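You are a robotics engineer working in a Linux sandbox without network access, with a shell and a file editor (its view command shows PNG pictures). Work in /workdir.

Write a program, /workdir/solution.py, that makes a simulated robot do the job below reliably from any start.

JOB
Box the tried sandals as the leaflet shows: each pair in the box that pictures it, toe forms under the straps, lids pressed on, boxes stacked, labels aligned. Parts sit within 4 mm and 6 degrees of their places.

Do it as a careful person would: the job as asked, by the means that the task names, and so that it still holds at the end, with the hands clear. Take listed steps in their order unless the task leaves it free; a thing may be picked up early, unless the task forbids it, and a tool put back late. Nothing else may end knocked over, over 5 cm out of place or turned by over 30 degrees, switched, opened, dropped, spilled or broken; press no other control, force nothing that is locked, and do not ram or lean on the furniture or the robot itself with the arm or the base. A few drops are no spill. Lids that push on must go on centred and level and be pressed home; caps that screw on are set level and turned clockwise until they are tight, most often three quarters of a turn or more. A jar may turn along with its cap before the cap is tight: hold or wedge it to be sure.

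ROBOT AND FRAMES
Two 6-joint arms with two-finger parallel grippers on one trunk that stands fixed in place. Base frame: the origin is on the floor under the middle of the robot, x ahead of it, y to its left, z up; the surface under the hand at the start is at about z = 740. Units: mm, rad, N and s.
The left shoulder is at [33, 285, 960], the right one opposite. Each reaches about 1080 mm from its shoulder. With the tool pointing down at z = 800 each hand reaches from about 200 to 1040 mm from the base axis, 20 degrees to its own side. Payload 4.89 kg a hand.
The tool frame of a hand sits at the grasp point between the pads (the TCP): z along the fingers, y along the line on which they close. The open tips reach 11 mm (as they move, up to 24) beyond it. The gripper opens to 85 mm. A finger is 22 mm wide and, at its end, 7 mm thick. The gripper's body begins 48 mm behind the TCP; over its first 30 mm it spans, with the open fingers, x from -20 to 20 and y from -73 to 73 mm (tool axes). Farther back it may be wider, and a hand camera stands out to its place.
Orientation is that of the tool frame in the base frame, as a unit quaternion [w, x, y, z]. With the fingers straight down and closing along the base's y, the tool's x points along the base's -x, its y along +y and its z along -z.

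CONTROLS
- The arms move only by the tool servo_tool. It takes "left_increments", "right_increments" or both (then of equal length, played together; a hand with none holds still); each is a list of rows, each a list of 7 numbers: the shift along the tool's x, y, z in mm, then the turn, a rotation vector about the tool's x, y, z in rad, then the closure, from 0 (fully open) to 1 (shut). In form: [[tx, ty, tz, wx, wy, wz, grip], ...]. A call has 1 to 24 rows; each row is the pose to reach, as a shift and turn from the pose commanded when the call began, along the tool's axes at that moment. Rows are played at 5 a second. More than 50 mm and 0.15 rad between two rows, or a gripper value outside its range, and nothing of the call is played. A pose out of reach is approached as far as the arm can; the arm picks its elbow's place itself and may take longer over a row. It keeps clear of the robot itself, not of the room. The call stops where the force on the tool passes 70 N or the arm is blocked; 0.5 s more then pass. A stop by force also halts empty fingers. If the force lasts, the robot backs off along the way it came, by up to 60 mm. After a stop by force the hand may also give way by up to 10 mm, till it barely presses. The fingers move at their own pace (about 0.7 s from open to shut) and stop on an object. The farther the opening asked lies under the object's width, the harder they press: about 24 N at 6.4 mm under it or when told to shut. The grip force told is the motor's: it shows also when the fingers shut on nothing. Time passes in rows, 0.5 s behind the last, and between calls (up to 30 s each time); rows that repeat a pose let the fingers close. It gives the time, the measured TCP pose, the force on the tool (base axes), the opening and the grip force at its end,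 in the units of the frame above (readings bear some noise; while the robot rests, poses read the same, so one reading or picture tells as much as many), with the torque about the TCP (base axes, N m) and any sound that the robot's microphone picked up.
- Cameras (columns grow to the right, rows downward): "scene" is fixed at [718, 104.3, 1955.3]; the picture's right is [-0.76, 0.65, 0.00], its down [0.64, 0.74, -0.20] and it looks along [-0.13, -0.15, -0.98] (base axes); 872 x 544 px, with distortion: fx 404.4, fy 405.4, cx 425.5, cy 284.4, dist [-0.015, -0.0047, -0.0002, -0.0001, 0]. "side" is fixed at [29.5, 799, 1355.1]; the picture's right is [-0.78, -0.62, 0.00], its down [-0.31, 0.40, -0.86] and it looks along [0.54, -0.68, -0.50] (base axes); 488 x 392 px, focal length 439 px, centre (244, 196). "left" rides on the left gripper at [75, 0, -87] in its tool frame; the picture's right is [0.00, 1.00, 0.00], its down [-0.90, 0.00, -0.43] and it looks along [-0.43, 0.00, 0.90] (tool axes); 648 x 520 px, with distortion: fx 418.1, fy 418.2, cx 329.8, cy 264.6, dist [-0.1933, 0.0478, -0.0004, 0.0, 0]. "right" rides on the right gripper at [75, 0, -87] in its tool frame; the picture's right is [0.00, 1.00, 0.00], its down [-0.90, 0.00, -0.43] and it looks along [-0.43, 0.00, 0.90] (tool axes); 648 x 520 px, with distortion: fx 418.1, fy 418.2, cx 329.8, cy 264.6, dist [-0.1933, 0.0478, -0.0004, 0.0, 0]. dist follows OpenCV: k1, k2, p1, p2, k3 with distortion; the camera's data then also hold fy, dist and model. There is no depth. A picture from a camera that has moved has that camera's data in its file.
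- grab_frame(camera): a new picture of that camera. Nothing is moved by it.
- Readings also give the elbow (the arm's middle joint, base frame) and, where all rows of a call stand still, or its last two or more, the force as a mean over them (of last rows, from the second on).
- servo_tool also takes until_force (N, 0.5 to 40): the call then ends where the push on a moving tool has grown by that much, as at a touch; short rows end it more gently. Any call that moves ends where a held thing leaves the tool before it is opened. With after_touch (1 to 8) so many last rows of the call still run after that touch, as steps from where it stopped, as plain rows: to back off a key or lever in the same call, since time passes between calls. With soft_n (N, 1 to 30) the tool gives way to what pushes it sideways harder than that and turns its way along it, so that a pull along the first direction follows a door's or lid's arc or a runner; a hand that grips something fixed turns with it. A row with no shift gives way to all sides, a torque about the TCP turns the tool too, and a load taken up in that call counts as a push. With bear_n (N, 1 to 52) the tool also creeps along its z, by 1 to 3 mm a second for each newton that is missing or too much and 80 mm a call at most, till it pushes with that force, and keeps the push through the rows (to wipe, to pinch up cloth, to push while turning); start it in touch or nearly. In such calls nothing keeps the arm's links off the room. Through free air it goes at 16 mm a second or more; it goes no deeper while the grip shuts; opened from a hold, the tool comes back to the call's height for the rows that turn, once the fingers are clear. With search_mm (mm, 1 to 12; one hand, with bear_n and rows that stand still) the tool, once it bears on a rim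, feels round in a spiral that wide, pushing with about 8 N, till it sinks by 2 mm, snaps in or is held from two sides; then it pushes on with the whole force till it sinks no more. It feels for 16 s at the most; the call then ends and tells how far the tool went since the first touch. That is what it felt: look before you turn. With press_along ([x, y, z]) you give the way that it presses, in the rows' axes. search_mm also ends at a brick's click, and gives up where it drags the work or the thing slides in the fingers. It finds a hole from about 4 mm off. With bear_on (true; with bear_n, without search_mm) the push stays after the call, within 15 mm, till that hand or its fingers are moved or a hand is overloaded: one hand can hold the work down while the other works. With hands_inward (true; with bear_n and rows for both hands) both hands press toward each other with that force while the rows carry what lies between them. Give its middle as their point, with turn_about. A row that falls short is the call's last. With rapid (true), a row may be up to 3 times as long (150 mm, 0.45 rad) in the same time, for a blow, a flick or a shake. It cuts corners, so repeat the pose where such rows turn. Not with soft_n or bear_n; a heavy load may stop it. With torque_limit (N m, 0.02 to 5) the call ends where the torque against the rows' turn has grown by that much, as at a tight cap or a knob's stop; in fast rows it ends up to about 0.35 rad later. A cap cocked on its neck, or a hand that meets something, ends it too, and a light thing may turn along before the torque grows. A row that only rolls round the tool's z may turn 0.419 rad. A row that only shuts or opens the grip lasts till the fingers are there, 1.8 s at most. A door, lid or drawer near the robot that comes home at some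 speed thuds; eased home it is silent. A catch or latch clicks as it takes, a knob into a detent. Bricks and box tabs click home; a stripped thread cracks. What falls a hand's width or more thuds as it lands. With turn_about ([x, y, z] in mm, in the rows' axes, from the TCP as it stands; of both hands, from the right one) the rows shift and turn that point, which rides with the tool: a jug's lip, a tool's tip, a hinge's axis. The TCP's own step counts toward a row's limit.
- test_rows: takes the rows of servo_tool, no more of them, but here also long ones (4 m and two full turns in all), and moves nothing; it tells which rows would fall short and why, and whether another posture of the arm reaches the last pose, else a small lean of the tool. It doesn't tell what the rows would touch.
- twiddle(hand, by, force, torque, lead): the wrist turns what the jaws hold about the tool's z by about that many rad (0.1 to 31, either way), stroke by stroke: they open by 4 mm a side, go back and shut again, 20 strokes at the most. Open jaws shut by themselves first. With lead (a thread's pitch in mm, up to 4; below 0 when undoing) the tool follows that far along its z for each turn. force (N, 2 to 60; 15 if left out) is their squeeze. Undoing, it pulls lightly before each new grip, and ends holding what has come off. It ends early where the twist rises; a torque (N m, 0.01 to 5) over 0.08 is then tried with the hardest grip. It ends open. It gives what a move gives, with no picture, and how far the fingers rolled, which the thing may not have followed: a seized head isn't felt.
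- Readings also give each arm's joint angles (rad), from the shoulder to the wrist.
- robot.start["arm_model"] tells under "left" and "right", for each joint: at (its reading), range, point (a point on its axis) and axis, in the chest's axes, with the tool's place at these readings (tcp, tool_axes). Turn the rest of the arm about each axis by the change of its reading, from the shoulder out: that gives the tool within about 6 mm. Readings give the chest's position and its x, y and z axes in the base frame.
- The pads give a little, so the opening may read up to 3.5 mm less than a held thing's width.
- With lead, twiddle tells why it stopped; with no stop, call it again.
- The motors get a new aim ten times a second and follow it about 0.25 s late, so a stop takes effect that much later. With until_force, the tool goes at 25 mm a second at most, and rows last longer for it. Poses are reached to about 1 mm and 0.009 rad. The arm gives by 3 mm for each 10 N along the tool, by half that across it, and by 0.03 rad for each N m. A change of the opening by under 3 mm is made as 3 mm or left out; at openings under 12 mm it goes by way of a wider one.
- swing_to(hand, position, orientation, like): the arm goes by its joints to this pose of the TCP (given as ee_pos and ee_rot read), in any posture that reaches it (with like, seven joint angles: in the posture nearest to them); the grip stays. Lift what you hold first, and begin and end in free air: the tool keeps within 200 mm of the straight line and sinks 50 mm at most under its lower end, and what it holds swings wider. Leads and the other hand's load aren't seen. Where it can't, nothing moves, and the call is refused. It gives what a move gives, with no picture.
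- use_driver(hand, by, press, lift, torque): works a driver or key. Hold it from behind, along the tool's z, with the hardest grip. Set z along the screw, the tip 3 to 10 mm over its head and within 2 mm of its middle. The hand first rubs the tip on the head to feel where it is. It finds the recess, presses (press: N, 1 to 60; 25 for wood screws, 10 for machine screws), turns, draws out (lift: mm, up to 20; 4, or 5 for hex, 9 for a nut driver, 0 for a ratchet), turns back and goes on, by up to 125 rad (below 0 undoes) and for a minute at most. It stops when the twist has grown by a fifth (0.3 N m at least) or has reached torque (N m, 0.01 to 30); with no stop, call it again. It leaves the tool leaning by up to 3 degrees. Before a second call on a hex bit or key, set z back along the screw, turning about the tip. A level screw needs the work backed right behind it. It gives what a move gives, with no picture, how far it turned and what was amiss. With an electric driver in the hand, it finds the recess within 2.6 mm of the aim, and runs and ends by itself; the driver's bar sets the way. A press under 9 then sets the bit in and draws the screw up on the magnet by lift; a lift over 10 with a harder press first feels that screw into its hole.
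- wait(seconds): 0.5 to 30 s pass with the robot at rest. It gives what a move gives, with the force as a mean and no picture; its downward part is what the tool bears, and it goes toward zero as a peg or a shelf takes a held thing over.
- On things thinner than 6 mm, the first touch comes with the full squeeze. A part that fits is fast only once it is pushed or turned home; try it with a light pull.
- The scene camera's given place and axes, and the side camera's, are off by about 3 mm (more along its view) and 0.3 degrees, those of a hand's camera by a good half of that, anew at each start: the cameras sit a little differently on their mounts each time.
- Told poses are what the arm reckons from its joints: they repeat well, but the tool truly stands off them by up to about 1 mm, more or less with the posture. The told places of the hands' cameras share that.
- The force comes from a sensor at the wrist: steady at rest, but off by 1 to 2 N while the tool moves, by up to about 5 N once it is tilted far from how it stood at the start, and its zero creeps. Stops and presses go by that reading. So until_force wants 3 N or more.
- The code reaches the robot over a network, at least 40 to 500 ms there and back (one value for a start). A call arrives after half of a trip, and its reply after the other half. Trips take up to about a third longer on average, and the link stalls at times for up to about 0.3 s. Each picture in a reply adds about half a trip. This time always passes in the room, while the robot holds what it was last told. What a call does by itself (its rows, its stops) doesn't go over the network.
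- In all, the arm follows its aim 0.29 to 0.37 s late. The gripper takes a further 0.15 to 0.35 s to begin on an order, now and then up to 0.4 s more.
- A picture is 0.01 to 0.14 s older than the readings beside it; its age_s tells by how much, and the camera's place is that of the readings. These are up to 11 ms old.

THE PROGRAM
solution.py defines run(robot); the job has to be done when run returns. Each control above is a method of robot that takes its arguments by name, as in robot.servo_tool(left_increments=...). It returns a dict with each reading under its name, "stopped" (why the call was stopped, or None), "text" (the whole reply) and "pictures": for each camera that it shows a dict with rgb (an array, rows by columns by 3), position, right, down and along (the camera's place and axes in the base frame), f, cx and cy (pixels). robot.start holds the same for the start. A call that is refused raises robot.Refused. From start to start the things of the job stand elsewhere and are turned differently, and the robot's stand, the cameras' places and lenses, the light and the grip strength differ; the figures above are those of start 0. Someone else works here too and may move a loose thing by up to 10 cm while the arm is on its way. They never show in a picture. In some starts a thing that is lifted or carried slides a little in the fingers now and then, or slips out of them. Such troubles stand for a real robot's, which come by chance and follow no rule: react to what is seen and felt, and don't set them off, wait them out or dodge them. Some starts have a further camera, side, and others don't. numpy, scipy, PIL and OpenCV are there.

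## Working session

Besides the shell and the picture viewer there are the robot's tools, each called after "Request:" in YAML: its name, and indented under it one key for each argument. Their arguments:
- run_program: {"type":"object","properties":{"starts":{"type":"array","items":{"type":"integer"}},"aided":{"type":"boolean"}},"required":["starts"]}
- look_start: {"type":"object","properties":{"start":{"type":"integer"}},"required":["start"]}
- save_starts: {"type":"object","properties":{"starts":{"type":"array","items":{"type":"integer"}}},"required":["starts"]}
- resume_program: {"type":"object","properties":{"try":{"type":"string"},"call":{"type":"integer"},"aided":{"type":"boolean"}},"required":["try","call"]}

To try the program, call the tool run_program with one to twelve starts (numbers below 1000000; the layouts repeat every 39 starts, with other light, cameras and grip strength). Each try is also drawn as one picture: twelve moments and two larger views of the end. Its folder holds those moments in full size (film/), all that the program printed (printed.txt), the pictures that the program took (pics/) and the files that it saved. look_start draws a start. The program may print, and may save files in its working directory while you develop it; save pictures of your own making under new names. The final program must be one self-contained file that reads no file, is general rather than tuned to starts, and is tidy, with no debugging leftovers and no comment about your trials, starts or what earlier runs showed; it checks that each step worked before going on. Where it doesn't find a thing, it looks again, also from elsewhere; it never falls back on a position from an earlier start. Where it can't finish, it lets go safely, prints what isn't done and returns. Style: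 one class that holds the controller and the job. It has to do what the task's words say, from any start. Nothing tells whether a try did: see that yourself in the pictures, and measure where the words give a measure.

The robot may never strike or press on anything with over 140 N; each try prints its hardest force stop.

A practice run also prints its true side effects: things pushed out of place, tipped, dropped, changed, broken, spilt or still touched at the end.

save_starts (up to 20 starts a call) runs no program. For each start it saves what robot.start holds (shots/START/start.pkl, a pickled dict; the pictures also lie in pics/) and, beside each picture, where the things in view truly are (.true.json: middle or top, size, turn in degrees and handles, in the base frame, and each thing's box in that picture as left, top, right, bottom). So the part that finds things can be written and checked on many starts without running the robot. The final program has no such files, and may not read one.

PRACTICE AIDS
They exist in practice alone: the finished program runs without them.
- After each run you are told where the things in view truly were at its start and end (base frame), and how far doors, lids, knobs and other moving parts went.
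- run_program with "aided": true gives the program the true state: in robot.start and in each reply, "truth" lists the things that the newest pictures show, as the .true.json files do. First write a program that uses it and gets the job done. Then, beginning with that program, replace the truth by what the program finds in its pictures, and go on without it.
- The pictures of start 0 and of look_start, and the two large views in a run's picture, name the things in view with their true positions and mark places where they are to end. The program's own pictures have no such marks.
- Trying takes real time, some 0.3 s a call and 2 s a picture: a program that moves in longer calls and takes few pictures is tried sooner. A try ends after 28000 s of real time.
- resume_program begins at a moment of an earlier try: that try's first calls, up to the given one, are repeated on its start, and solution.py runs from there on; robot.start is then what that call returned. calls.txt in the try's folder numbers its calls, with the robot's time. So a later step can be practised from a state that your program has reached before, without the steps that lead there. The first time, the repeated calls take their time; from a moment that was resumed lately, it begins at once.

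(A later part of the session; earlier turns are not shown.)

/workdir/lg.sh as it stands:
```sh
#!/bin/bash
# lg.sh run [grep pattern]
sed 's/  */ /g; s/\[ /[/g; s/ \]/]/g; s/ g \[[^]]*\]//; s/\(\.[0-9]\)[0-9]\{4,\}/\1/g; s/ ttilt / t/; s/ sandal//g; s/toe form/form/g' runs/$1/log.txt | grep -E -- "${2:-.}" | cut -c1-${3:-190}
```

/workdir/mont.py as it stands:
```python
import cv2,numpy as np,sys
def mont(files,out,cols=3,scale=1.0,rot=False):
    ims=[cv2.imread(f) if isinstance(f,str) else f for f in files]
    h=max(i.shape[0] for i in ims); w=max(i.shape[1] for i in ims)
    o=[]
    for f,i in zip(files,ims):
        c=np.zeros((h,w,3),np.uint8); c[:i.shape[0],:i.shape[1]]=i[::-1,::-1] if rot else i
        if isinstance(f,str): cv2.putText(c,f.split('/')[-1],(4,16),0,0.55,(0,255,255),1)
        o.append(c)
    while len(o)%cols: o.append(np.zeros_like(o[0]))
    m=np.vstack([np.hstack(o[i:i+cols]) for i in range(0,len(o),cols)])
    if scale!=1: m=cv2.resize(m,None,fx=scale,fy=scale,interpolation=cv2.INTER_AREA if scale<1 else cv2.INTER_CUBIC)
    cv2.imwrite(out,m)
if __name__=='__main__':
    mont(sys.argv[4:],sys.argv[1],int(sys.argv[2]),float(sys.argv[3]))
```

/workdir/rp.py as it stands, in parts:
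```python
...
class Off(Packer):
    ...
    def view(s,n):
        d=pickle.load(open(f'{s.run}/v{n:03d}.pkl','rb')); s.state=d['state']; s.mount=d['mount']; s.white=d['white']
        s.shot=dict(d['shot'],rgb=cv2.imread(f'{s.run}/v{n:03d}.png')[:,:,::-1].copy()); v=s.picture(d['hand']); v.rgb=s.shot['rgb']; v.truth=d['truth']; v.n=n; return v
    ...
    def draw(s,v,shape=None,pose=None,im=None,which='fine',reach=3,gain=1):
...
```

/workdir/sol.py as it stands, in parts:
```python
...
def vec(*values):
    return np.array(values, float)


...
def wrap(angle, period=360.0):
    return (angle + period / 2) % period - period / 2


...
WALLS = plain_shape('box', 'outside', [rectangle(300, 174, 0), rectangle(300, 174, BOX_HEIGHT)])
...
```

```bash
cd /workdir; ./lg.sh 042_start33 . 170 | sed -n 314,335p; echo; ./lg.sh 042_start27 . 150 | sed -n '593,760p' | grep -v "^ *fit box \[1[0-9][0-9]\] "
```

```text
 bear [412.7 104.4 865.1 135. 0.4 -0.] ('l', [296.2, 220.9, 890.8], [-11.2, 13.6, -1.2]) ('r', [528.9, -11.9, 893.3], [10.8, -14.0, 0.5])
 bear [413.5 105.1 865.6 149.9 0.4 0.3] ('l', [271.1, 187.7, 891.5], [-16.1, 11.2, -1.3]) ('r', [555.7, 22.9, 893.7], [16.0, -10.9, 0.6])
 bear [412.1 105.7 866.5 164.6 0.3 0.1] ('l', [253.5, 149.4, 892.7], [-18.2, 6.1, -1.4]) ('r', [570.5, 62.2, 894.2], [17.5, -5.2, 0.1])
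 bear [410.4 106. 865.7 180. 0.3 -0.2] ('l', [246.0, 105.9, 891.8], [-18.7, 1.3, -1.3]) ('r', [574.6, 105.9, 893.5], [18.2, -0.5, 0.0])
 bear [439.2 103. 856.9 -179.9 -0.2 0.1] ('l', [275.1, 102.8, 884.5], [-18.6, 1.1, -0.8]) ('r', [603.6, 103.3, 883.2], [17.8, -0.2, 0.2])
 fit lid [70, 71] -> [439.1 103.9 856.6 -179.8 -0.4 -1.1] q 0.34 ERR [0.2 -0.4 -0.4] 0.2 t0
 fit box [70, 71] -> [439.5 102.7 749.2 0.1 0. 0.] q 0.01 ERR [-0.5 -0.3 0.2] 0.1 t0
 EXC in fit_lid c225 v71: the lid and the box are not seen where they should be
 > recover c225 t579 ()
 > return_lid c225 t579 ()
 bear [439.8 103.5 856.5 179.9 -0.1 0.1] ('l', [275.6, 103.8, 883.9], [-18.9, 0.3, -0.9]) ('r', [604.1, 103.3, 883.1], [18.3, -0.3, 0.0])
 bear [410.8 103.9 865.3 179.9 -0.1 0.1] ('l', [246.5, 104.3, 892.5], [-18.0, 0.9, -1.5]) ('r', [575.1, 103.5, 892.0], [18.4, 0.0, -0.1])
 bear [409.8 101.9 864.5 165.3 0.3 -0.2] ('l', [250.7, 143.4, 890.7], [-18.1, 5.4, -1.5]) ('r', [568.6, 60.2, 892.2], [17.8, -4.9, -0.1])
 bear [409.1 100.9 864.4 150.2 0.2 -0.2] ('l', [266.3, 182.7, 890.9], [-14.9, 9.4, -1.2]) ('r', [551.6, 19.1, 891.9], [14.6, -9.5, 0.4])
 bear [408.1 100.7 864.5 135.3 -0.2 -0.] ('l', [291.3, 216.2, 892.2], [-11.8, 13.2, -0.8]) ('r', [525.0, -15.0, 890.8], [11.5, -13.3, 0.5])
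 bear [407.7 100.5 864.5 120.2 -0.5 0.1] ('l', [324.9, 242.7, 892.8], [-8.9, 16.5, -1.0]) ('r', [490.7, -42.0, 890.2], [7.5, -16.8, 0.7])
 bear [407. 102. 865.2 105.3 -0.1 0.] ('l', [363.6, 260.9, 892.5], [-3.8, 18.2, -1.6]) ('r', [450.4, -57.0, 891.9], [3.1, -18.8, 0.2])
 bear [408.9 103.2 864.6 89.9 -0.7 -0.1] ('l', [409.1, 267.4, 893.6], [0.3, 17.1, -1.1]) ('r', [408.6, -61.7, 889.5], [-1.1, -17.9, 0.8])
 bear [510.4 96.4 865.4 89.8 -0.1 -0.2] ('l', [510.9, 260.9, 892.8], [0.8, 17.6, -0.7]) ('r', [509.7, -68.3, 892.0], [-2.0, -17.8, 1.0])
 bear [610.6 90. 864.9 89.9 -0.2 -0.1] ('l', [610.8, 254.6, 892.5], [0.8, 16.3, -1.2]) ('r', [610.3, -74.8, 891.3], [-2.0, -17.2, 1.0])
 bear [711.9 84. 865. 89.8 -0.3 -0.] ('l', [712.3, 248.5, 892.9], [0.5, 17.7, -1.3]) ('r', [711.4, -80.9, 891.0], [-1.4, -18.2, 1.1])
 bear [711.9 166.9 794. 90.1 0.3 0.1] ('l', [711.8, 331.6, 820.2], [0.4, 17.2, -0.9]) ('r', [712.1, 2.4, 821.8], [-1.2, -18.2, 1.3])

 > close c382 t1045 (box)
 > find c382 t1045 (lid, None, [540.6 149.1 847. 0.8 -0. -0.])
 fit lid [118] -> [812.6 -128.2 749. 90. -0. -0.1] q 0.99 ERR [0.6 -1.2 -0.] 0.0 t0
 fit lid [118] -> [812.6 -128.2 749. 90.1 0. -0.] q 0.99 ERR [0.6 -1.2 0.] 0.1 t0
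 fit lid [118] -> [812.6 -128.2 749. 90.1 0. -0.] q 0.99 ERR [0.6 -1.2 0.] 0.1 t0
 < find (right, [812.6 -128.2 749. 90.1 0. -0.], v118)
 > find c386 t1062 (box, [540.6 149.1 847. 0.8 -0. -0.], [540.6 149.1 847. 0.8 -0. -0.], left, 130)
 < find (left, [540.8 150.3 847. 0.8 -0. 0.], v119)
 > fit_lid c389 t1071 (box, [array([812.6, -128.2, 750. , 90.1, 0. , 0.]), array([812.6, -128.2, 794. , 90.1, 0. , 0.]), array([812.6, -64.1, 963. , 9
 > take_lid c389 t1071 ([812.6 -128.2 749. 90.1 0. 0.])
 !short 390 right [812.8 -301.2 836.] [811.8 -299.5 837.9] [0.3 -0.7 0.7]
 fit lid [120] -> [813.7 -128. 749. 90.3 0. 0.] q 0.98 ERR [1.7 -1. -0.] 0.3 t0
 fit lid [121] -> [812.3 -127.5 749. 90.1 0. -0.] q 0.92 ERR [0.3 -0.5 0.] 0.1 t0
 bear [814.7 -127.9 749.2 89.9 -0. -0.1] ('l', [814.9, 36.3, 776.2], [-0.4, 16.7, 1.2]) ('r', [814.3, -292.2, 776.1], [0.9, -19.2, 0.6])
 bear [812.4 -128.6 792.7 89.9 0.2 -0.1] ('l', [812.5, 35.8, 819.2], [-0.7, 17.7, -0.1]) ('r', [812.2, -292.9, 820.1], [0.7, -19.6, -0.7])
 bear [811.9 -96.5 878.6 90.3 0.2 -0.1] ('l', [811.1, 67.9, 905.0], [0.3, 16.8, -0.2]) ('r', [812.6, -260.7, 906.2], [0.7, -19.5, -0.3])
 bear [812.7 -64.2 962.6 90.3 0.1 0.2] ('l', [812.0, 100.0, 989.3], [0.1, 15.9, -0.1]) ('r', [813.7, -228.4, 989.9], [0.1, -18.7, -0.8])
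 bear [712.6 7.7 963.5 90.2 0.1 0.2] ('l', [712.2, 172.0, 990.1], [0.5, 17.2, 0.5]) ('r', [713.3, -156.5, 990.8], [-0.2, -18.9, 0.1])
 bear [611.6 79.3 962.9 90.1 0.3 0.1] ('l', [611.4, 243.9, 989.1], [0.0, 16.7, 0.1]) ('r', [611.9, -85.0, 990.7], [0.0, -19.6, -0.2])
 bear [511.1 150.6 963. 89.9 0.2 0.1] ('l', [511.3, 315.0, 989.4], [-0.2, 16.9, 0.1]) ('r', [510.9, -13.6, 990.5], [1.4, -19.0, -0.7])
 bear [512.4 150.4 963.4 104.9 0.4 -0.1] ('l', [469.9, 309.3, 989.1], [-4.5, 15.6, 0.5]) ('r', [554.6, -8.1, 991.6], [4.9, -18.5, -0.7])
 bear [513.8 151.1 962.7 120.1 0.4 -0.2] ('l', [431.1, 293.4, 988.6], [-9.4, 15.1, 1.1]) ('r', [596.2, 9.1, 990.8], [9.7, -17.2, -1.4])
 bear [514.8 151.9 963.6 135.1 0.6 -0.2] ('l', [398.0, 267.9, 988.8], [-13.0, 11.7, 0.4]) ('r', [631.0, 36.1, 992.4], [12.6, -13.6, -0.5])
 bear [513.4 152.1 962.9 150.4 0.4 -0.3] ('l', [370.3, 233.3, 988.8], [-14.3, 6.6, 0.7]) ('r', [656.0, 70.8, 990.9], [14.8, -9.8, -0.6])
 bear [512.8 153.3 963.8 165.5 0.3 -0.1] ('l', [353.6, 194.3, 990.0], [-16.4, 2.2, 0.7]) ('r', [671.8, 112.2, 991.5], [16.9, -5.2, -1.3])
 bear [510.8 151.7 962.8 -179.3 -0.1 0.] ('l', [346.5, 149.8, 989.9], [-18.1, -2.1, 0.8]) ('r', [675.2, 153.7, 989.6], [18.8, -1.2, -1.0])
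 bear [540.3 150.6 955.4 -179.2 -0.2 0.1] ('l', [376.0, 148.4, 982.9], [-17.9, -2.0, 1.4]) ('r', [704.7, 152.8, 981.9], [17.2, -0.3, -1.3])
 fit lid [122, 123] -> [541.5 149.2 956.3 -179.6 0.6 -0.4] q 0.47 ERR [1.4 0.1 1.3] -0.6 t0
 fit box [122, 123] -> [542. 150.7 846.9 0.7 -0. -0.] q 0.21 ERR [2. 0.7 -0.1] -0.3 t0
 bear [541.2 151.4 955.1 -178.9 -0.3 -0.1] ('l', [377.1, 148.1, 983.0], [-18.9, -2.0, 0.6]) ('r', [705.6, 154.6, 981.2], [19.0, -1.1, -1.1])
 fit lid [124, 125] -> [542.3 150.3 956.8 -179. 0.5 -0.3] q 0.46 ERR [1.2 0.3 0.8] 0.0 t0
 fit box [124, 125] -> [539.6 150.7 847.1 -0.7 -0. -0.] q 0.19 ERR [-0.4 0.7 0.1] -1.7 t0
 bear [538.5 151.5 955.3 179.7 -0.2 0.1] ('l', [374.2, 152.4, 982.9], [-16.5, -1.7, 0.6]) ('r', [702.9, 150.6, 981.7], [18.0, -1.3, -1.6])
 fit lid [126, 127] -> [539.6 150. 956.6 179.2 0.5 -0.1] q 0.41 ERR [1.5 -0. 0.6] 0.2 t0
 fit box [126, 127] -> [541.5 150.7 847.1 0.3 -0. -0.] q 0.23 ERR [1.5 0.7 0.1] -0.7 t0
 bear [540.2 152.7 955.5 -179.5 -0.1 -0.1] ('l', [375.9, 151.3, 982.8], [-18.2, -2.4, 0.2]) ('r', [704.5, 154.1, 982.2], [18.3, -0.9, -1.6])
 fit lid [128, 129] -> [541.5 151.5 956. 179.9 0.7 -0.8] q 0.44 ERR [1.3 0.3 0.] -0.1 t0
 fit box [128, 129] -> [542.4 150.8 847. 0.8 -0. -0.] q 0.20 ERR [2.4 0.8 -0.] -0.2 t0
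 bear [541.1 152. 956. -178.7 -0.3 -0.] ('l', [377.1, 148.3, 983.9], [-18.4, -2.2, 0.8]) ('r', [705.5, 155.7, 982.0], [19.4, -0.5, 0.2])
 fit lid [130, 131] -> [542.4 150.9 956.5 -179. 0.4 -0.7] q 0.42 ERR [1.2 0.7 1.5] 0.0 t0
 fit box [130, 131] -> [539.5 150.7 847. -0.7 -0. -0.] q 0.19 ERR [-0.5 0.7 0.] -1.7 t0
 bear [538.3 151.7 955.6 179.7 -0.1 0.] ('l', [374.0, 152.6, 982.9], [-17.6, -1.9, 0.7]) ('r', [702.6, 150.9, 982.3], [18.2, -1.3, -1.0])
 bear [539.3 149.8 927.4 -179.9 0.2 2.] ('l', [374.8, 150.4, 953.7], [-19.7, 0.5, 30.0]) ('r', [703.5, 151.0, 955.0], [23.1, 4.7, 24.4])
 > drop_lid c423 t1182 ()
 !short 424 right [714.1 151. 955.] [712.1 153.5 947.5] [0.4 -1.6 -0.3]
 < drop_lid [539.3 149.8 927.4 -179.9 0.2 2.]
 > lid_on c425 t1186 (left, box)
 fit lid [132] -> [548.3 144.5 918.6 -178.9 -0. 0.1] q 0.40 ERR [13.3 1.5 -23.4] 0.1 t10
 fit lid [132] -> [537.3 144.8 940.5 -179.4 4.6 -9.] q 0.90 ERR [1.2 -0.3 -1.7] -0.4 t10
 fit lid [132] -> [537.2 144.8 940.4 -179.4 4.7 -9.] q 0.90 ERR [1.1 -0.4 -1.8] -0.4 t10
 fit lid [132] -> [537.5 144.8 940.4 -179.3 4.4 -8.9] q 0.86 ERR [1.5 -0.3 -1.8] -0.3 t10
 fit lid [132] -> [537.4 144.8 940.4 -179.3 4.5 -8.9] q 0.87 ERR [1.3 -0.3 -1.8] -0.3 t10
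 fit lid [132] -> [537.2 144.8 940.4 -179.3 4.6 -9.1] q 0.90 ERR [1.2 -0.4 -1.8] -0.3 t10
 < lid_on [537.2 144.8 940.4 -179.4 4.7 -9.]
 > take_lid c429 t1198 ([537.2 144.8 940.4 -179.4 4.7 -9.])
 fit lid [133] -> [537.7 146.4 940.7 -179.2 4.7 -9.] q 0.46 ERR [1.6 1.2 -1.5] -0.2 t10
 fit lid [134] -> [535. 144.1 940.1 -179.8 4.6 -9.1] q 0.32 ERR [-1.1 -1.1 -2.1] -0.8 t10
 bear [538. 143.5 940.5 -179.7 4.8 -9.1] ('l', [372.0, 138.3, 953.4], [-18.3, -1.3, 0.8]) ('r', [699.6, 140.2, 980.8], [17.6, -0.4, 0.8])
 > return_lid c435 t1214 ()
 bear [538.4 146.4 953.9 -179.2 -0. -0.2] ('l', [374.1, 143.9, 981.0], [-17.8, -1.9, -0.2]) ('r', [702.8, 148.7, 980.8], [17.9, -0.8, 0.0])
 bear [511. 150.2 962.7 -179.2 0.3 0.1] ('l', [346.7, 147.9, 988.9], [-17.3, -1.6, 0.5]) ('r', [675.1, 152.5, 990.4], [18.1, -0.7, -0.1])
 bear [511.1 148.7 963.1 165.9 0.5 0.3] ('l', [351.6, 188.8, 988.8], [-17.6, 2.8, 0.5]) ('r', [670.2, 108.9, 991.4], [18.2, -5.3, -0.1])
 bear [510.5 148.1 962.8 150.7 0.2 0.2] ('l', [367.2, 228.7, 989.2], [-15.5, 6.9, 0.7]) ('r', [653.7, 67.7, 990.4], [15.8, -8.7, 0.0])
 bear [509.9 147.7 963.2 135.8 0.2 0.2] ('l', [392.1, 262.4, 989.7], [-13.4, 11.7, 0.6]) ('r', [627.8, 33.2, 990.7], [12.8, -13.4, -0.7])
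 bear [508.8 147.9 963. 120.7 0.1 0.3] ('l', [425.0, 289.3, 989.7], [-9.2, 13.8, 0.3]) ('r', [592.7, 6.8, 990.2], [9.5, -16.6, -0.9])
 bear [508.4 149.1 963.6 105.3 0.1 0.1] ('l', [465.1, 307.6, 990.4], [-5.1, 16.2, 0.2]) ('r', [551.7, -9.4, 990.7], [5.5, -17.8, 0.1])
 bear [509.6 150.5 963. 90. -0.3 -0.1] ('l', [509.5, 314.6, 990.7], [-0.7, 17.0, 0.1]) ('r', [509.6, -13.9, 989.2], [0.6, -18.3, -0.3])
 bear [610.4 78.7 962.8 90. -0.4 -0.1] ('l', [610.4, 242.7, 990.9], [-0.4, 17.3, 0.1]) ('r', [610.4, -85.7, 988.7], [-0.3, -18.9, 0.2])
 bear [711.4 6.7 963.8 89.9 -0.6 -0.1] ('l', [711.7, 170.8, 992.4], [-0.7, 16.4, -0.3]) ('r', [711.0, -158.0, 989.1], [0.3, -18.6, 0.7])
 bear [812.6 -64. 963.2 89.9 -0.4 0.1] ('l', [813.0, 100.2, 991.2], [-0.9, 17.8, -0.3]) ('r', [812.2, -228.5, 989.1], [-0.3, -18.7, 0.8])
 bear [812.1 -96.5 878.3 89.8 -0.1 0.1] ('l', [812.6, 67.7, 905.5], [-0.8, 17.2, 0.2]) ('r', [811.7, -260.7, 905.0], [0.7, -19.4, 1.3])
 bear [813.7 -128.6 794.5 90. -0. 0.] ('l', [813.7, 35.6, 821.5], [-1.6, 17.0, 0.0]) ('r', [813.7, -292.8, 821.4], [1.1, -18.6, 1.0])
 bear [812.7 -128.5 750.5 90. -0.2 0.] ('l', [812.8, 35.7, 778.0], [-1.6, 17.2, 0.3]) ('r', [812.6, -292.8, 777.0], [1.7, -18.1, 1.4])
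 > drop_lid c449 t1294 ()
 !short 450 left [812.8 46.4 778.] [811.3 41.2 777.6] [-0.8 -1.7 0.6]
 !short 450 right [812.6 -303.5 777.] [811.6 -298.7 776.9] [0. -0.7 0.3]
 < drop_lid [812.7 -128.5 750.5 90. -0.2 0.]
 < return_lid [812.7 -128.5 750.5 90. -0.2 0.]
 > lid_on c451 t1298 (left, box)
 !short 452 right [330. -560. 1080.] [329.4 -557.2 1079.1] [0.5 -0.3 0.1]
 > find c454 t1307 (lid, [812.6 -128.2 749. 90.1 0. 0.], [540.8 150.3 847. 0.8 -0. 0.])
 fit lid [136] -> [812.9 -129.5 749.3 90.1 0.1 -0.2] q 0.98 ERR [0.9 -1.4 0.3] 0.1 t0
 fit lid [136] -> [812.9 -129.5 749. 90.1 0. -0.] q 0.98 ERR [0.9 -1.5 0.] 0.1 t0
 fit lid [136] -> [812.9 -129.6 749. 90.1 0. -0.] q 0.98 ERR [0.9 -1.6 0.] 0.1 t0
 < find (right, [812.9 -129.5 749. 90.1 0. -0.], v136)
 > find c457 t1316 (box, [540.8 150.3 847. 0.8 -0. 0.], [540.8 150.3 847. 0.8 -0. 0.], left, 130)
 !short 458 right [330. -560. 1080.] [332.1 -561.2 1083.4] [1.4 -0.6 -0.3]
 < find (left, [541.5 149.2 847. 1.1 -0. 0.], v137)
 > fit_lid c460 t1326 (box, [array([812.9, -129.5, 750. , 90.1, 0. , 0.]), array([812.9, -129.5, 794. , 90.1, 0. , 0.]), array([812.9, -64.8, 963. , 9
 > take_lid c460 t1326 ([812.9 -129.5 749. 90.1 0. 0.])
 !short 461 right [813.2 -302.5 836.] [811.1 -299.7 835.5] [0.5 -1. 1.8]
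 fit lid [138] -> [814. -129.4 749. 90.4 0. 0.] q 1.00 ERR [2. -1.4 0.] 0.4 t0
 fit lid [139] -> [812.7 -128.7 749. 90.1 0. -0.] q 0.97 ERR [0.7 -0.7 0.] 0.1 t0
 bear [814. -129. 749.2 90.1 -0.2 -0.] ('l', [813.7, 35.2, 776.8], [-1.1, 16.8, 1.4]) ('r', [814.3, -293.4, 775.6], [0.6, -18.8, 0.5])
 bear [812.6 -130. 792.6 90.1 0. 0.1] ('l', [812.3, 34.2, 819.5], [-1.8, 17.3, -0.1]) ('r', [813.0, -294.2, 819.7], [0.7, -19.3, 0.5])
 bear [812.5 -96.9 878.2 90.1 0.1 -0.] ('l', [812.3, 67.5, 904.9], [-1.2, 16.3, -0.3]) ('r', [812.6, -261.3, 905.5], [0.9, -18.0, -0.6])
 bear [813.1 -64.7 963.4 90.2 0. -0.] ('l', [812.6, 99.6, 990.3], [-1.4, 16.5, 0.1]) ('r', [813.5, -228.9, 990.4], [0.9, -18.1, -1.3])
 bear [712.5 6.2 963. 90.1 0.2 -0.] ('l', [712.2, 170.6, 989.3], [-1.3, 17.5, 0.1]) ('r', [712.7, -158.0, 990.6], [1.0, -19.1, -0.5])
 bear [611.7 77.4 962.8 90.3 0.6 -0.] ('l', [610.8, 242.0, 988.0], [-0.1, 18.7, 0.6]) ('r', [612.6, -86.6, 991.6], [0.1, -20.2, 0.4])
 bear [510.8 149.8 962.5 90. 0. 0.1] ('l', [510.9, 314.1, 989.4], [-1.1, 16.7, -0.1]) ('r', [510.7, -14.5, 989.6], [1.5, -19.0, 0.2])
 bear [512.8 149.8 962.8 104.9 0.3 -0.2] ('l', [470.3, 308.7, 989.0], [-6.0, 16.2, 0.6]) ('r', [555.0, -8.9, 990.5], [5.2, -18.3, -0.6])
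 bear [513.2 150.1 963.2 120.2 0.3 -0.1] ('l', [430.4, 292.2, 989.4], [-9.8, 15.0, 0.8]) ('r', [595.7, 8.2, 991.0], [9.1, -16.9, -0.9])
 bear [514.3 150.1 963.3 135.5 0.5 0.] ('l', [396.9, 265.3, 988.8], [-13.0, 10.9, 0.5]) ('r', [631.4, 35.2, 991.7], [12.8, -13.1, -0.1])
 bear [514.2 150.9 963.4 150.6 0.3 -0.3] ('l', [370.9, 231.4, 989.5], [-16.0, 7.2, 1.0]) ('r', [657.1, 70.2, 991.2], [15.4, -9.4, -0.3])
 bear [513.1 151.5 963.2 165.7 0.3 -0.1] ('l', [353.7, 192.0, 989.4], [-17.5, 2.6, 0.3]) ('r', [672.2, 111.0, 990.9], [17.4, -5.2, -0.1])
 bear [511.1 151. 964.1 -179.1 -0.1 0.2] ('l', [347.0, 148.4, 991.5], [-17.3, -1.4, 0.8]) ('r', [675.4, 153.8, 990.7], [18.3, -0.6, -0.8])
 bear [541.5 148.6 954.7 -178.6 -0.1 -0.3] ('l', [377.3, 144.6, 982.0], [-16.6, -1.6, 0.9]) ('r', [705.8, 152.4, 981.3], [15.4, -1.3, -0.4])
 fit lid [140, 141] -> [542.8 148.3 955.4 -179.1 0.8 -0.8] q 0.46 ERR [0.6 0.1 1.4] -0.1 t0
 fit box [140, 141] -> [540. 149.5 847.1 -0.5 -0. -0.] q 0.20 ERR [-1.1 0.5 0.1] -1.5 t0
 bear [539.3 151.1 954.9 179.9 -0.1 -0.2] ('l', [375.0, 151.2, 982.2], [-17.6, -1.5, 0.6]) ('r', [703.7, 150.8, 981.6], [17.8, -0.9, -1.1])
 fit lid [142, 143] -> [540.7 150.2 956. 179.7 0.5 -0.3] q 0.42 ERR [1.5 0.1 1.] -0.3 t0
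 fit box [142, 143] -> [540.3 149.6 847.1 -0.4 -0. 0.] q 0.21 ERR [-0.7 0.6 0.1] -1.4 t0
 bear [540.1 149.4 926.5 -179.6 0.4 1.7] ('l', [375.4, 149.1, 952.3], [-20.2, 1.0, 28.1]) ('r', [704.5, 151.3, 954.6], [21.9, 4.5, 23.2])
 > drop_lid c484 t1425 ()
 !stop 485 stopped in row 3 (left hand): the held thing left the tool; the commanded pose is now the measured one ('l', [375.2, 148.6, 955.1], [-1.9, 
 EXC in drop_lid c485 v143: stopped in row 3 (left hand): the held thing left the tool; the commanded pose is now the measured one
 > recover c485 t1427 ()
 > lid_on c486 t1428 (left, box)
 > find c490 t1440 (lid, None, [541.5 149.2 847. 1.1 -0. 0.])
 > survey c490 t1440 ()
 fit lid [151] -> [518.5 65.8 847.1 143.3 0.2 -0.2] q 0.31 ERR [-22.6 -85.2 28.1] -37.7 t0
 fit lid [151] -> [518.5 65.8 847. 143.3 0. -0.] q 0.31 ERR [-22.5 -85.2 28.] -37.7 t0
 fit lid [151] -> [518.5 65.8 847. 143.3 -0. -0.] q 0.31 ERR [-22.5 -85.2 28.] -37.7 t0
 fit lid [151] -> [536.5 52.4 846.9 143.4 1.2 -0.2] q 0.48 ERR [-4.7 -55.5 81.9] 53.4 t0
 fit lid [151] -> [537.6 51.5 847. 143.2 0. 0.] q 0.48 ERR [-3.4 -56.5 82.] 53.2 t0
 fit lid [151] -> [537.6 51.5 847. 143.2 0. 0.] q 0.48 ERR [-3.4 -56.5 82.] 53.2 t0
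 fit lid [152] -> [495.9 96.6 941.4 143.3 0.2 0.1] q 0.77 ERR [-0.1 0.7 -1.6] 0.3 t0
 fit lid [152] -> [487.4 100.8 925. 143.2 -0. 0.] q 0.48 ERR [-8.6 4.8 -18.] 0.2 t0
 fit lid [152] -> [487.4 100.8 925. 143.2 -0. 0.] q 0.48 ERR [-8.6 4.8 -18.] 0.2 t0
 < find (left, [495.9 96.6 941.4 -36.7 -0.2 -0.1], v152)
 > fit_lid c504 t1478 (box, [array([495.9, 96.6, 942.4, 143.3, 0. , 0.]), array([495.9, 96.6, 963. , 143.3, 0. , 0.]), array([511.5, 149.2, 963. , 143
 > take_lid c504 t1478 ([495.9 96.6 941.4 143.3 0. 0.])
 fit lid [153] -> [497.5 95.5 941.4 143.2 -0. -0.] q 0.73 ERR [1.5 -0.5 -1.6] 0.2 t0
 fit lid [154] -> [495. 95.3 941.4 143.1 0. -0.] q 0.64 ERR [-1. -0.7 -1.6] 0.1 t0
 bear [496.2 95.5 941.4 143.1 0.4 -0.] ('l', [364.8, 194.3, 967.3], [-14.8, 9.0, 1.5]) ('r', [627.4, -3.0, 969.5], [13.8, -9.9, -0.2])
 bear [496. 97.2 962.6 143.5 0.1 -0.1] ('l', [363.9, 194.9, 989.3], [-15.3, 8.9, 0.1]) ('r', [628.0, -0.4, 989.9], [14.3, -10.7, -0.3])
 bear [511.2 148.1 963.1 143.2 -0.1 0.1] ('l', [379.7, 246.4, 990.3], [-15.7, 9.4, 0.0]) ('r', [642.8, 49.9, 989.9], [14.7, -11.5, -0.6])
 bear [511.7 149.9 963.2 155.5 -0.1 -0.1] ('l', [362.3, 217.9, 990.3], [-17.0, 6.2, 0.3]) ('r', [661.2, 81.8, 990.0], [16.3, -7.9, -0.8])
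 bear [511.6 151.1 963.1 168.4 -0.1 0.] ('l', [350.8, 184.0, 990.4], [-18.6, 2.3, 0.8]) ('r', [672.6, 118.2, 989.7], [18.5, -4.5, -1.2])
 bear [511.6 150.4 963.8 -179.1 0.1 -0.2] ('l', [347.4, 147.6, 990.6], [-17.3, -2.2, 0.1]) ('r', [675.8, 153.0, 990.9], [17.4, -1.1, -1.2])
 bear [541.5 148.8 955.1 -179.1 -0.1 0.] ('l', [377.4, 146.1, 982.2], [-18.9, -2.3, 0.2]) ('r', [705.7, 151.5, 981.9], [18.3, 1.1, -0.8])
 fit lid [155, 156] -> [542.1 148. 955.2 179.7 0.7 -2.] q 0.33 ERR [0.9 -1.5 -0.8] -1.3 t0
 fit box [155, 156] -> [541.6 150. 847. 0.8 -0. 0.] q 0.01 ERR [-14.4 29. 0.] 9.8 t0
 EXC in fit_lid c518 v156: the lid and the box are not seen where they should be
 > recover c518 t1527 ()
 > return_lid c518 t1527 ()
 bear [541.5 149.3 954.8 -179. 0. 0.] ('l', [377.3, 146.4, 981.7], [-17.9, -2.4, -0.1]) ('r', [705.6, 152.2, 981.8], [17.6, 0.8, -1.3])
 bear [511.4 149.3 962.8 -178.7 0. 0.1] ('l', [346.9, 145.5, 989.7], [-18.0, -1.9, 0.0]) ('r', [675.8, 153.1, 989.8], [17.7, -0.7, -1.7])
 bear [511.9 148.2 962.3 168.8 0.1 0.1] ('l', [350.7, 180.1, 989.1], [-17.9, 1.8, 1.0]) ('r', [673.0, 116.3, 989.5], [17.9, -4.0, -0.6])
 bear [511.6 147.5 962.5 156.2 0. 0.2] ('l', [361.2, 213.9, 989.4], [-16.6, 5.0, 0.4]) ('r', [662.1, 81.3, 989.6], [16.2, -6.8, -0.8])
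 bear [510.8 147.9 963.4 143.1 0. 0.] ('l', [379.5, 246.7, 990.4], [-14.6, 8.7, 0.1]) ('r', [642.2, 49.2, 990.4], [14.6, -10.9, 0.1])
 bear [495.6 96.3 962.9 143.2 -0.2 -0.2] ('l', [364.0, 194.5, 990.3], [-14.1, 8.6, 0.3]) ('r', [627.2, -2.1, 989.4], [14.3, -10.2, -0.4])
 bear [495.7 96.5 942.5 143.4 0.1 -0.2] ('l', [363.7, 194.4, 969.2], [-15.2, 8.8, 0.2]) ('r', [627.6, -1.5, 969.8], [14.7, -10.9, -0.3])
 > drop_lid c525 t1568 ()
 !short 526 left [355.1 200.8 969.2] [357.2 200. 970.4] [-1.5 -0.9 0.]
 !short 526 right [636.2 -7.9 969.8] [634.4 -5.2 969.4] [0.5 -0.9 0.6]
 < drop_lid [495.7 96.5 942.5 143.4 0.1 -0.2]
 < return_lid [495.7 96.5 942.5 143.4 0.1 -0.2]
 < recover [495.7 96.5 942.5 143.4 0.1 -0.2]
 > lid_on c528 t1572 (left, box)
 > find c532 t1583 (lid, [495.7 96.5 943. 143.4 0. 0.], [541.5 149.2 847. 1.1 -0. 0.])
 fit lid [158] -> [495.3 97.7 941.3 143.5 0.3 0.1] q 0.77 ERR [0.3 0.7 -1.7] 0.5 t0
```

```bash
cd /workdir; cat > tmp/x.py <<'E'
from rp import *
ims=[]
for run,ns,box in (('042_start33',(70,71),vec(439.9,103.6,749,0,0,0)),('042_start27',(122,123),None)):
    o=Off(run); vs=[o.view(n) for n in ns]
    if box is None:
        t=[t for t in vs[0].truth if 'lagoon' in t['name'] and 'box' in t['name'] and 'lid' not in t['name']]; print([(t['name'],t['centre'],t['yaw']) for t in vs[0].truth])
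        t=t[0]; box=vec(*t['centre'][:2],847,wrap(t['yaw']+90),0,0)
    for v in vs: ims.append(o.draw(v,WALLS,box,gain=1.5))
mont(ims,'tmp/m.png',2,1)
E
python - < tmp/x.py
```

```text
[('coral slide sandal', [539.0, 195.0, 779.0], 2.0), ('coral slide sandal', [540.0, 109.0, 779.0], 180.0), ('toe form', [565.0, 195.0, 872.0], 1.0), ('lagoon sandal box', [540.0, 150.0, 895.0], -89.0), ('teal cross-strap sandal', [541.0, 193.0, 876.0], 1.0), ('toe form', [514.0, 108.0, 774.0], -2.0), ('teal cross-strap sandal', [542.0, 108.0, 876.0], -180.0), ('toe form', [517.0, 106.0, 872.0], 0.0), ('navy box lid', [540.0, 152.0, 833.0], -89.0), ('navy box lid', [540.0, 149.0, 969.0], -89.0), ('coral sandal box', [540.0, 152.0, 797.0], -89.0), ('returns board', [640.0, 45.0, 744.0], -90.0), ('boxing leaflet', [1028.0, 30.0, 873.0], -91.0)]
```

View /workdir/tmp/m.png

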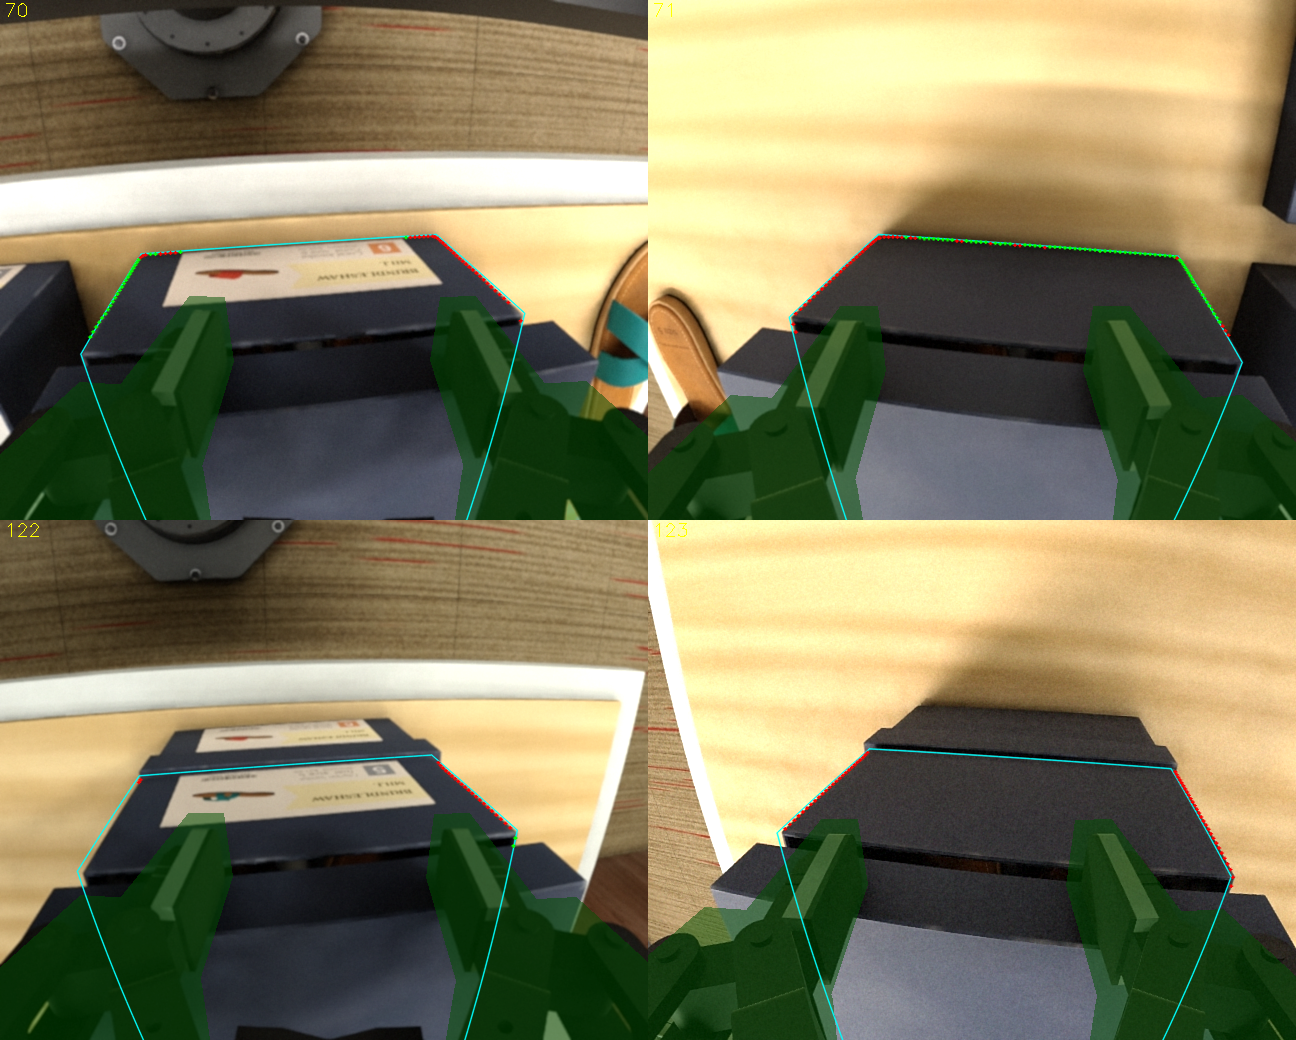

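```bash
cd /workdir; ls runs | tr '\n' ' '; df -h . | tail -1
```

```text
003_start6 004_start6 005_start6 006_start2 007_start2 008_start2 009_start2 010_start2 011_start2 012_start2 013_start2 014_start2 015_start2 016_start2 017_start2 018_start2 019_start2 020_start1 020_start38 021_start10 021_start19 021_start23 021_start32 021_start33 021_start38 021_start4 021_start7 022_start7 023_start7 024_start7 025_start33 025_start7 026_start7 027_start7 028_start7 029_start7 030_start33 031_start33 032_start33 033_start33 033_start7 034_start33 034_start7 035_start33 036_start1 036_start25 036_start38 036_start4 037_start1 037_start17 037_start22 037_start25 037_start38 037_start4 038_start17 039_start17 040_start17 041_start25 042_start11 042_start17 042_start27 042_start32 042_start33 042_start38 /dev/vda        252G  5.2G   77G   7% /
```

```bash
cd /workdir; for r in runs/03[0-9]_* runs/04*; do r=${r#runs/}; [ -f runs/$r/log.txt ] && grep -q "> drop_lid" runs/$r/log.txt && { echo "== $r"; ./lg.sh $r . 150 | grep -B3 "> drop_lid" | grep -A2 -E "fit lid \[[0-9]+, " | grep -v '^--' | sed 's/ (.l., \[[^]]*\],//; s/ (.r., \[[^]]*\],//' | head -9; }; done
```

```text
== 033_start7
 fit lid [70, 71] -> [539.7 103.2 856.5 -179.7 -0.1 -0.8] q 0.35 ERR [0.8 1. -0.5] 0.3 t0
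 fit box [70, 71] -> [539.8 103.2 749.1 0.3 0. -0.] q 0.31 ERR [-0.2 0.2 0.1] 0.3 t0
 bear [538.7 103.4 818. -179.8 0.1 0.] [-12.6, 0.9, 3.2]) [12.6, 1.9, 0.4])
== 034_start33
 fit lid [79, 80] -> [439.7 101.6 856.1 -179.5 0.4 -1.1] q 0.30 ERR [-0.3 -0.6 0.] 0.5 t1
 fit box [79, 80] -> [439.9 101.8 749.3 0.5 0. -0.] q 0.25 ERR [-0.1 -1.2 0.3] 0.5 t0
 bear [440.1 101.4 818.2 179.6 0.6 0.] [-12.5, 1.1, 1.8]) [11.7, -2.1, 0.7])
== 034_start7
 fit lid [148, 149] -> [541.9 102. 955.7 -179.6 0.9 1.] q 0.37 ERR [-0.3 0.2 0.7] 1.4 t1
 fit box [148, 149] -> [541.8 102.2 847. 0.5 0. -0.] q 0.23 ERR [-0.2 1.2 0.] 0.5 t0
 bear [541. 103.5 914.6 179.2 0.8 0.] [-11.2, -0.3, 0.7]) [12.0, 1.0, -0.7])
== 035_start33
== 036_start25
== 036_start4
== 037_start1
== 037_start17
== 037_start22
 fit lid [66, 67] -> [389.9 202. 857.2 179.7 -0.8 -1.] q 0.36 ERR [0.1 -0.2 0.2] -0.3 t1
 fit box [66, 67] -> [390. 201.9 749.6 -0.2 0. 0.] q 0.27 ERR [0. -1.1 0.6] -0.2 t0
 bear [390.5 201.7 818. 179.5 -0. 0.5] [-11.0, -0.1, 3.2]) [13.1, -0.3, 3.4])
== 037_start25
 fit lid [133, 134] -> [390.7 1.4 955.9 -179.4 0.5 -1.1] q 0.42 ERR [-0.4 0.1 0.9] -0.4 t1
 fit box [133, 134] -> [390.5 1.7 846.7 0.7 -0. 0.] q 0.32 ERR [0.5 0.7 -0.3] 0.7 t0
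 bear [390.2 0.7 915. -179. 0.2 -0.4] [-10.0, -0.1, 1.2]) [12.6, -1.5, 2.7])
== 037_start38
== 037_start4
== 042_start11
 fit lid [137, 138] -> [393.4 53. 954.5 -179.9 -0.2 -0.4] q 0.46 ERR [-0.5 -0.1 -0.5] 0.1 t0
 fit box [137, 138] -> [392.8 52.9 846.9 0.1 -0. -0.] q 0.21 ERR [0.8 0.9 -0.1] 0.1 t0
 bear [393.5 54.5 917. -179. 0.1 -0.6] [-16.8, -0.2, 2.7]) [17.6, 0.2, 3.4])
== 042_start17
== 042_start27
 fit lid [142, 143] -> [540.7 150.2 956. 179.7 0.5 -0.3] q 0.42 ERR [1.5 0.1 1.] -0.3 t0
 fit box [142, 143] -> [540.3 149.6 847.1 -0.4 -0. 0.] q 0.21 ERR [-0.7 0.6 0.1] -1.4 t0
 bear [540.1 149.4 926.5 -179.6 0.4 1.7] [-20.2, 1.0, 28.1]) [21.9, 4.5, 23.2])
== 042_start32
 fit lid [138, 139] -> [391.1 200.4 954.7 179.7 0.1 -0.4] q 0.52 ERR [0.1 -0.7 -0.3] -0.3 t0
 fit box [138, 139] -> [391.3 200.7 846.9 -0.4 0. -0.] q 0.23 ERR [1.3 -0.3 -0.1] -0.4 t0
 bear [391. 201.6 916.4 -179.3 0.3 0.1] [-17.7, -2.7, 2.0]) [18.0, 0.9, 1.9])
== 042_start33
== 042_start38
```

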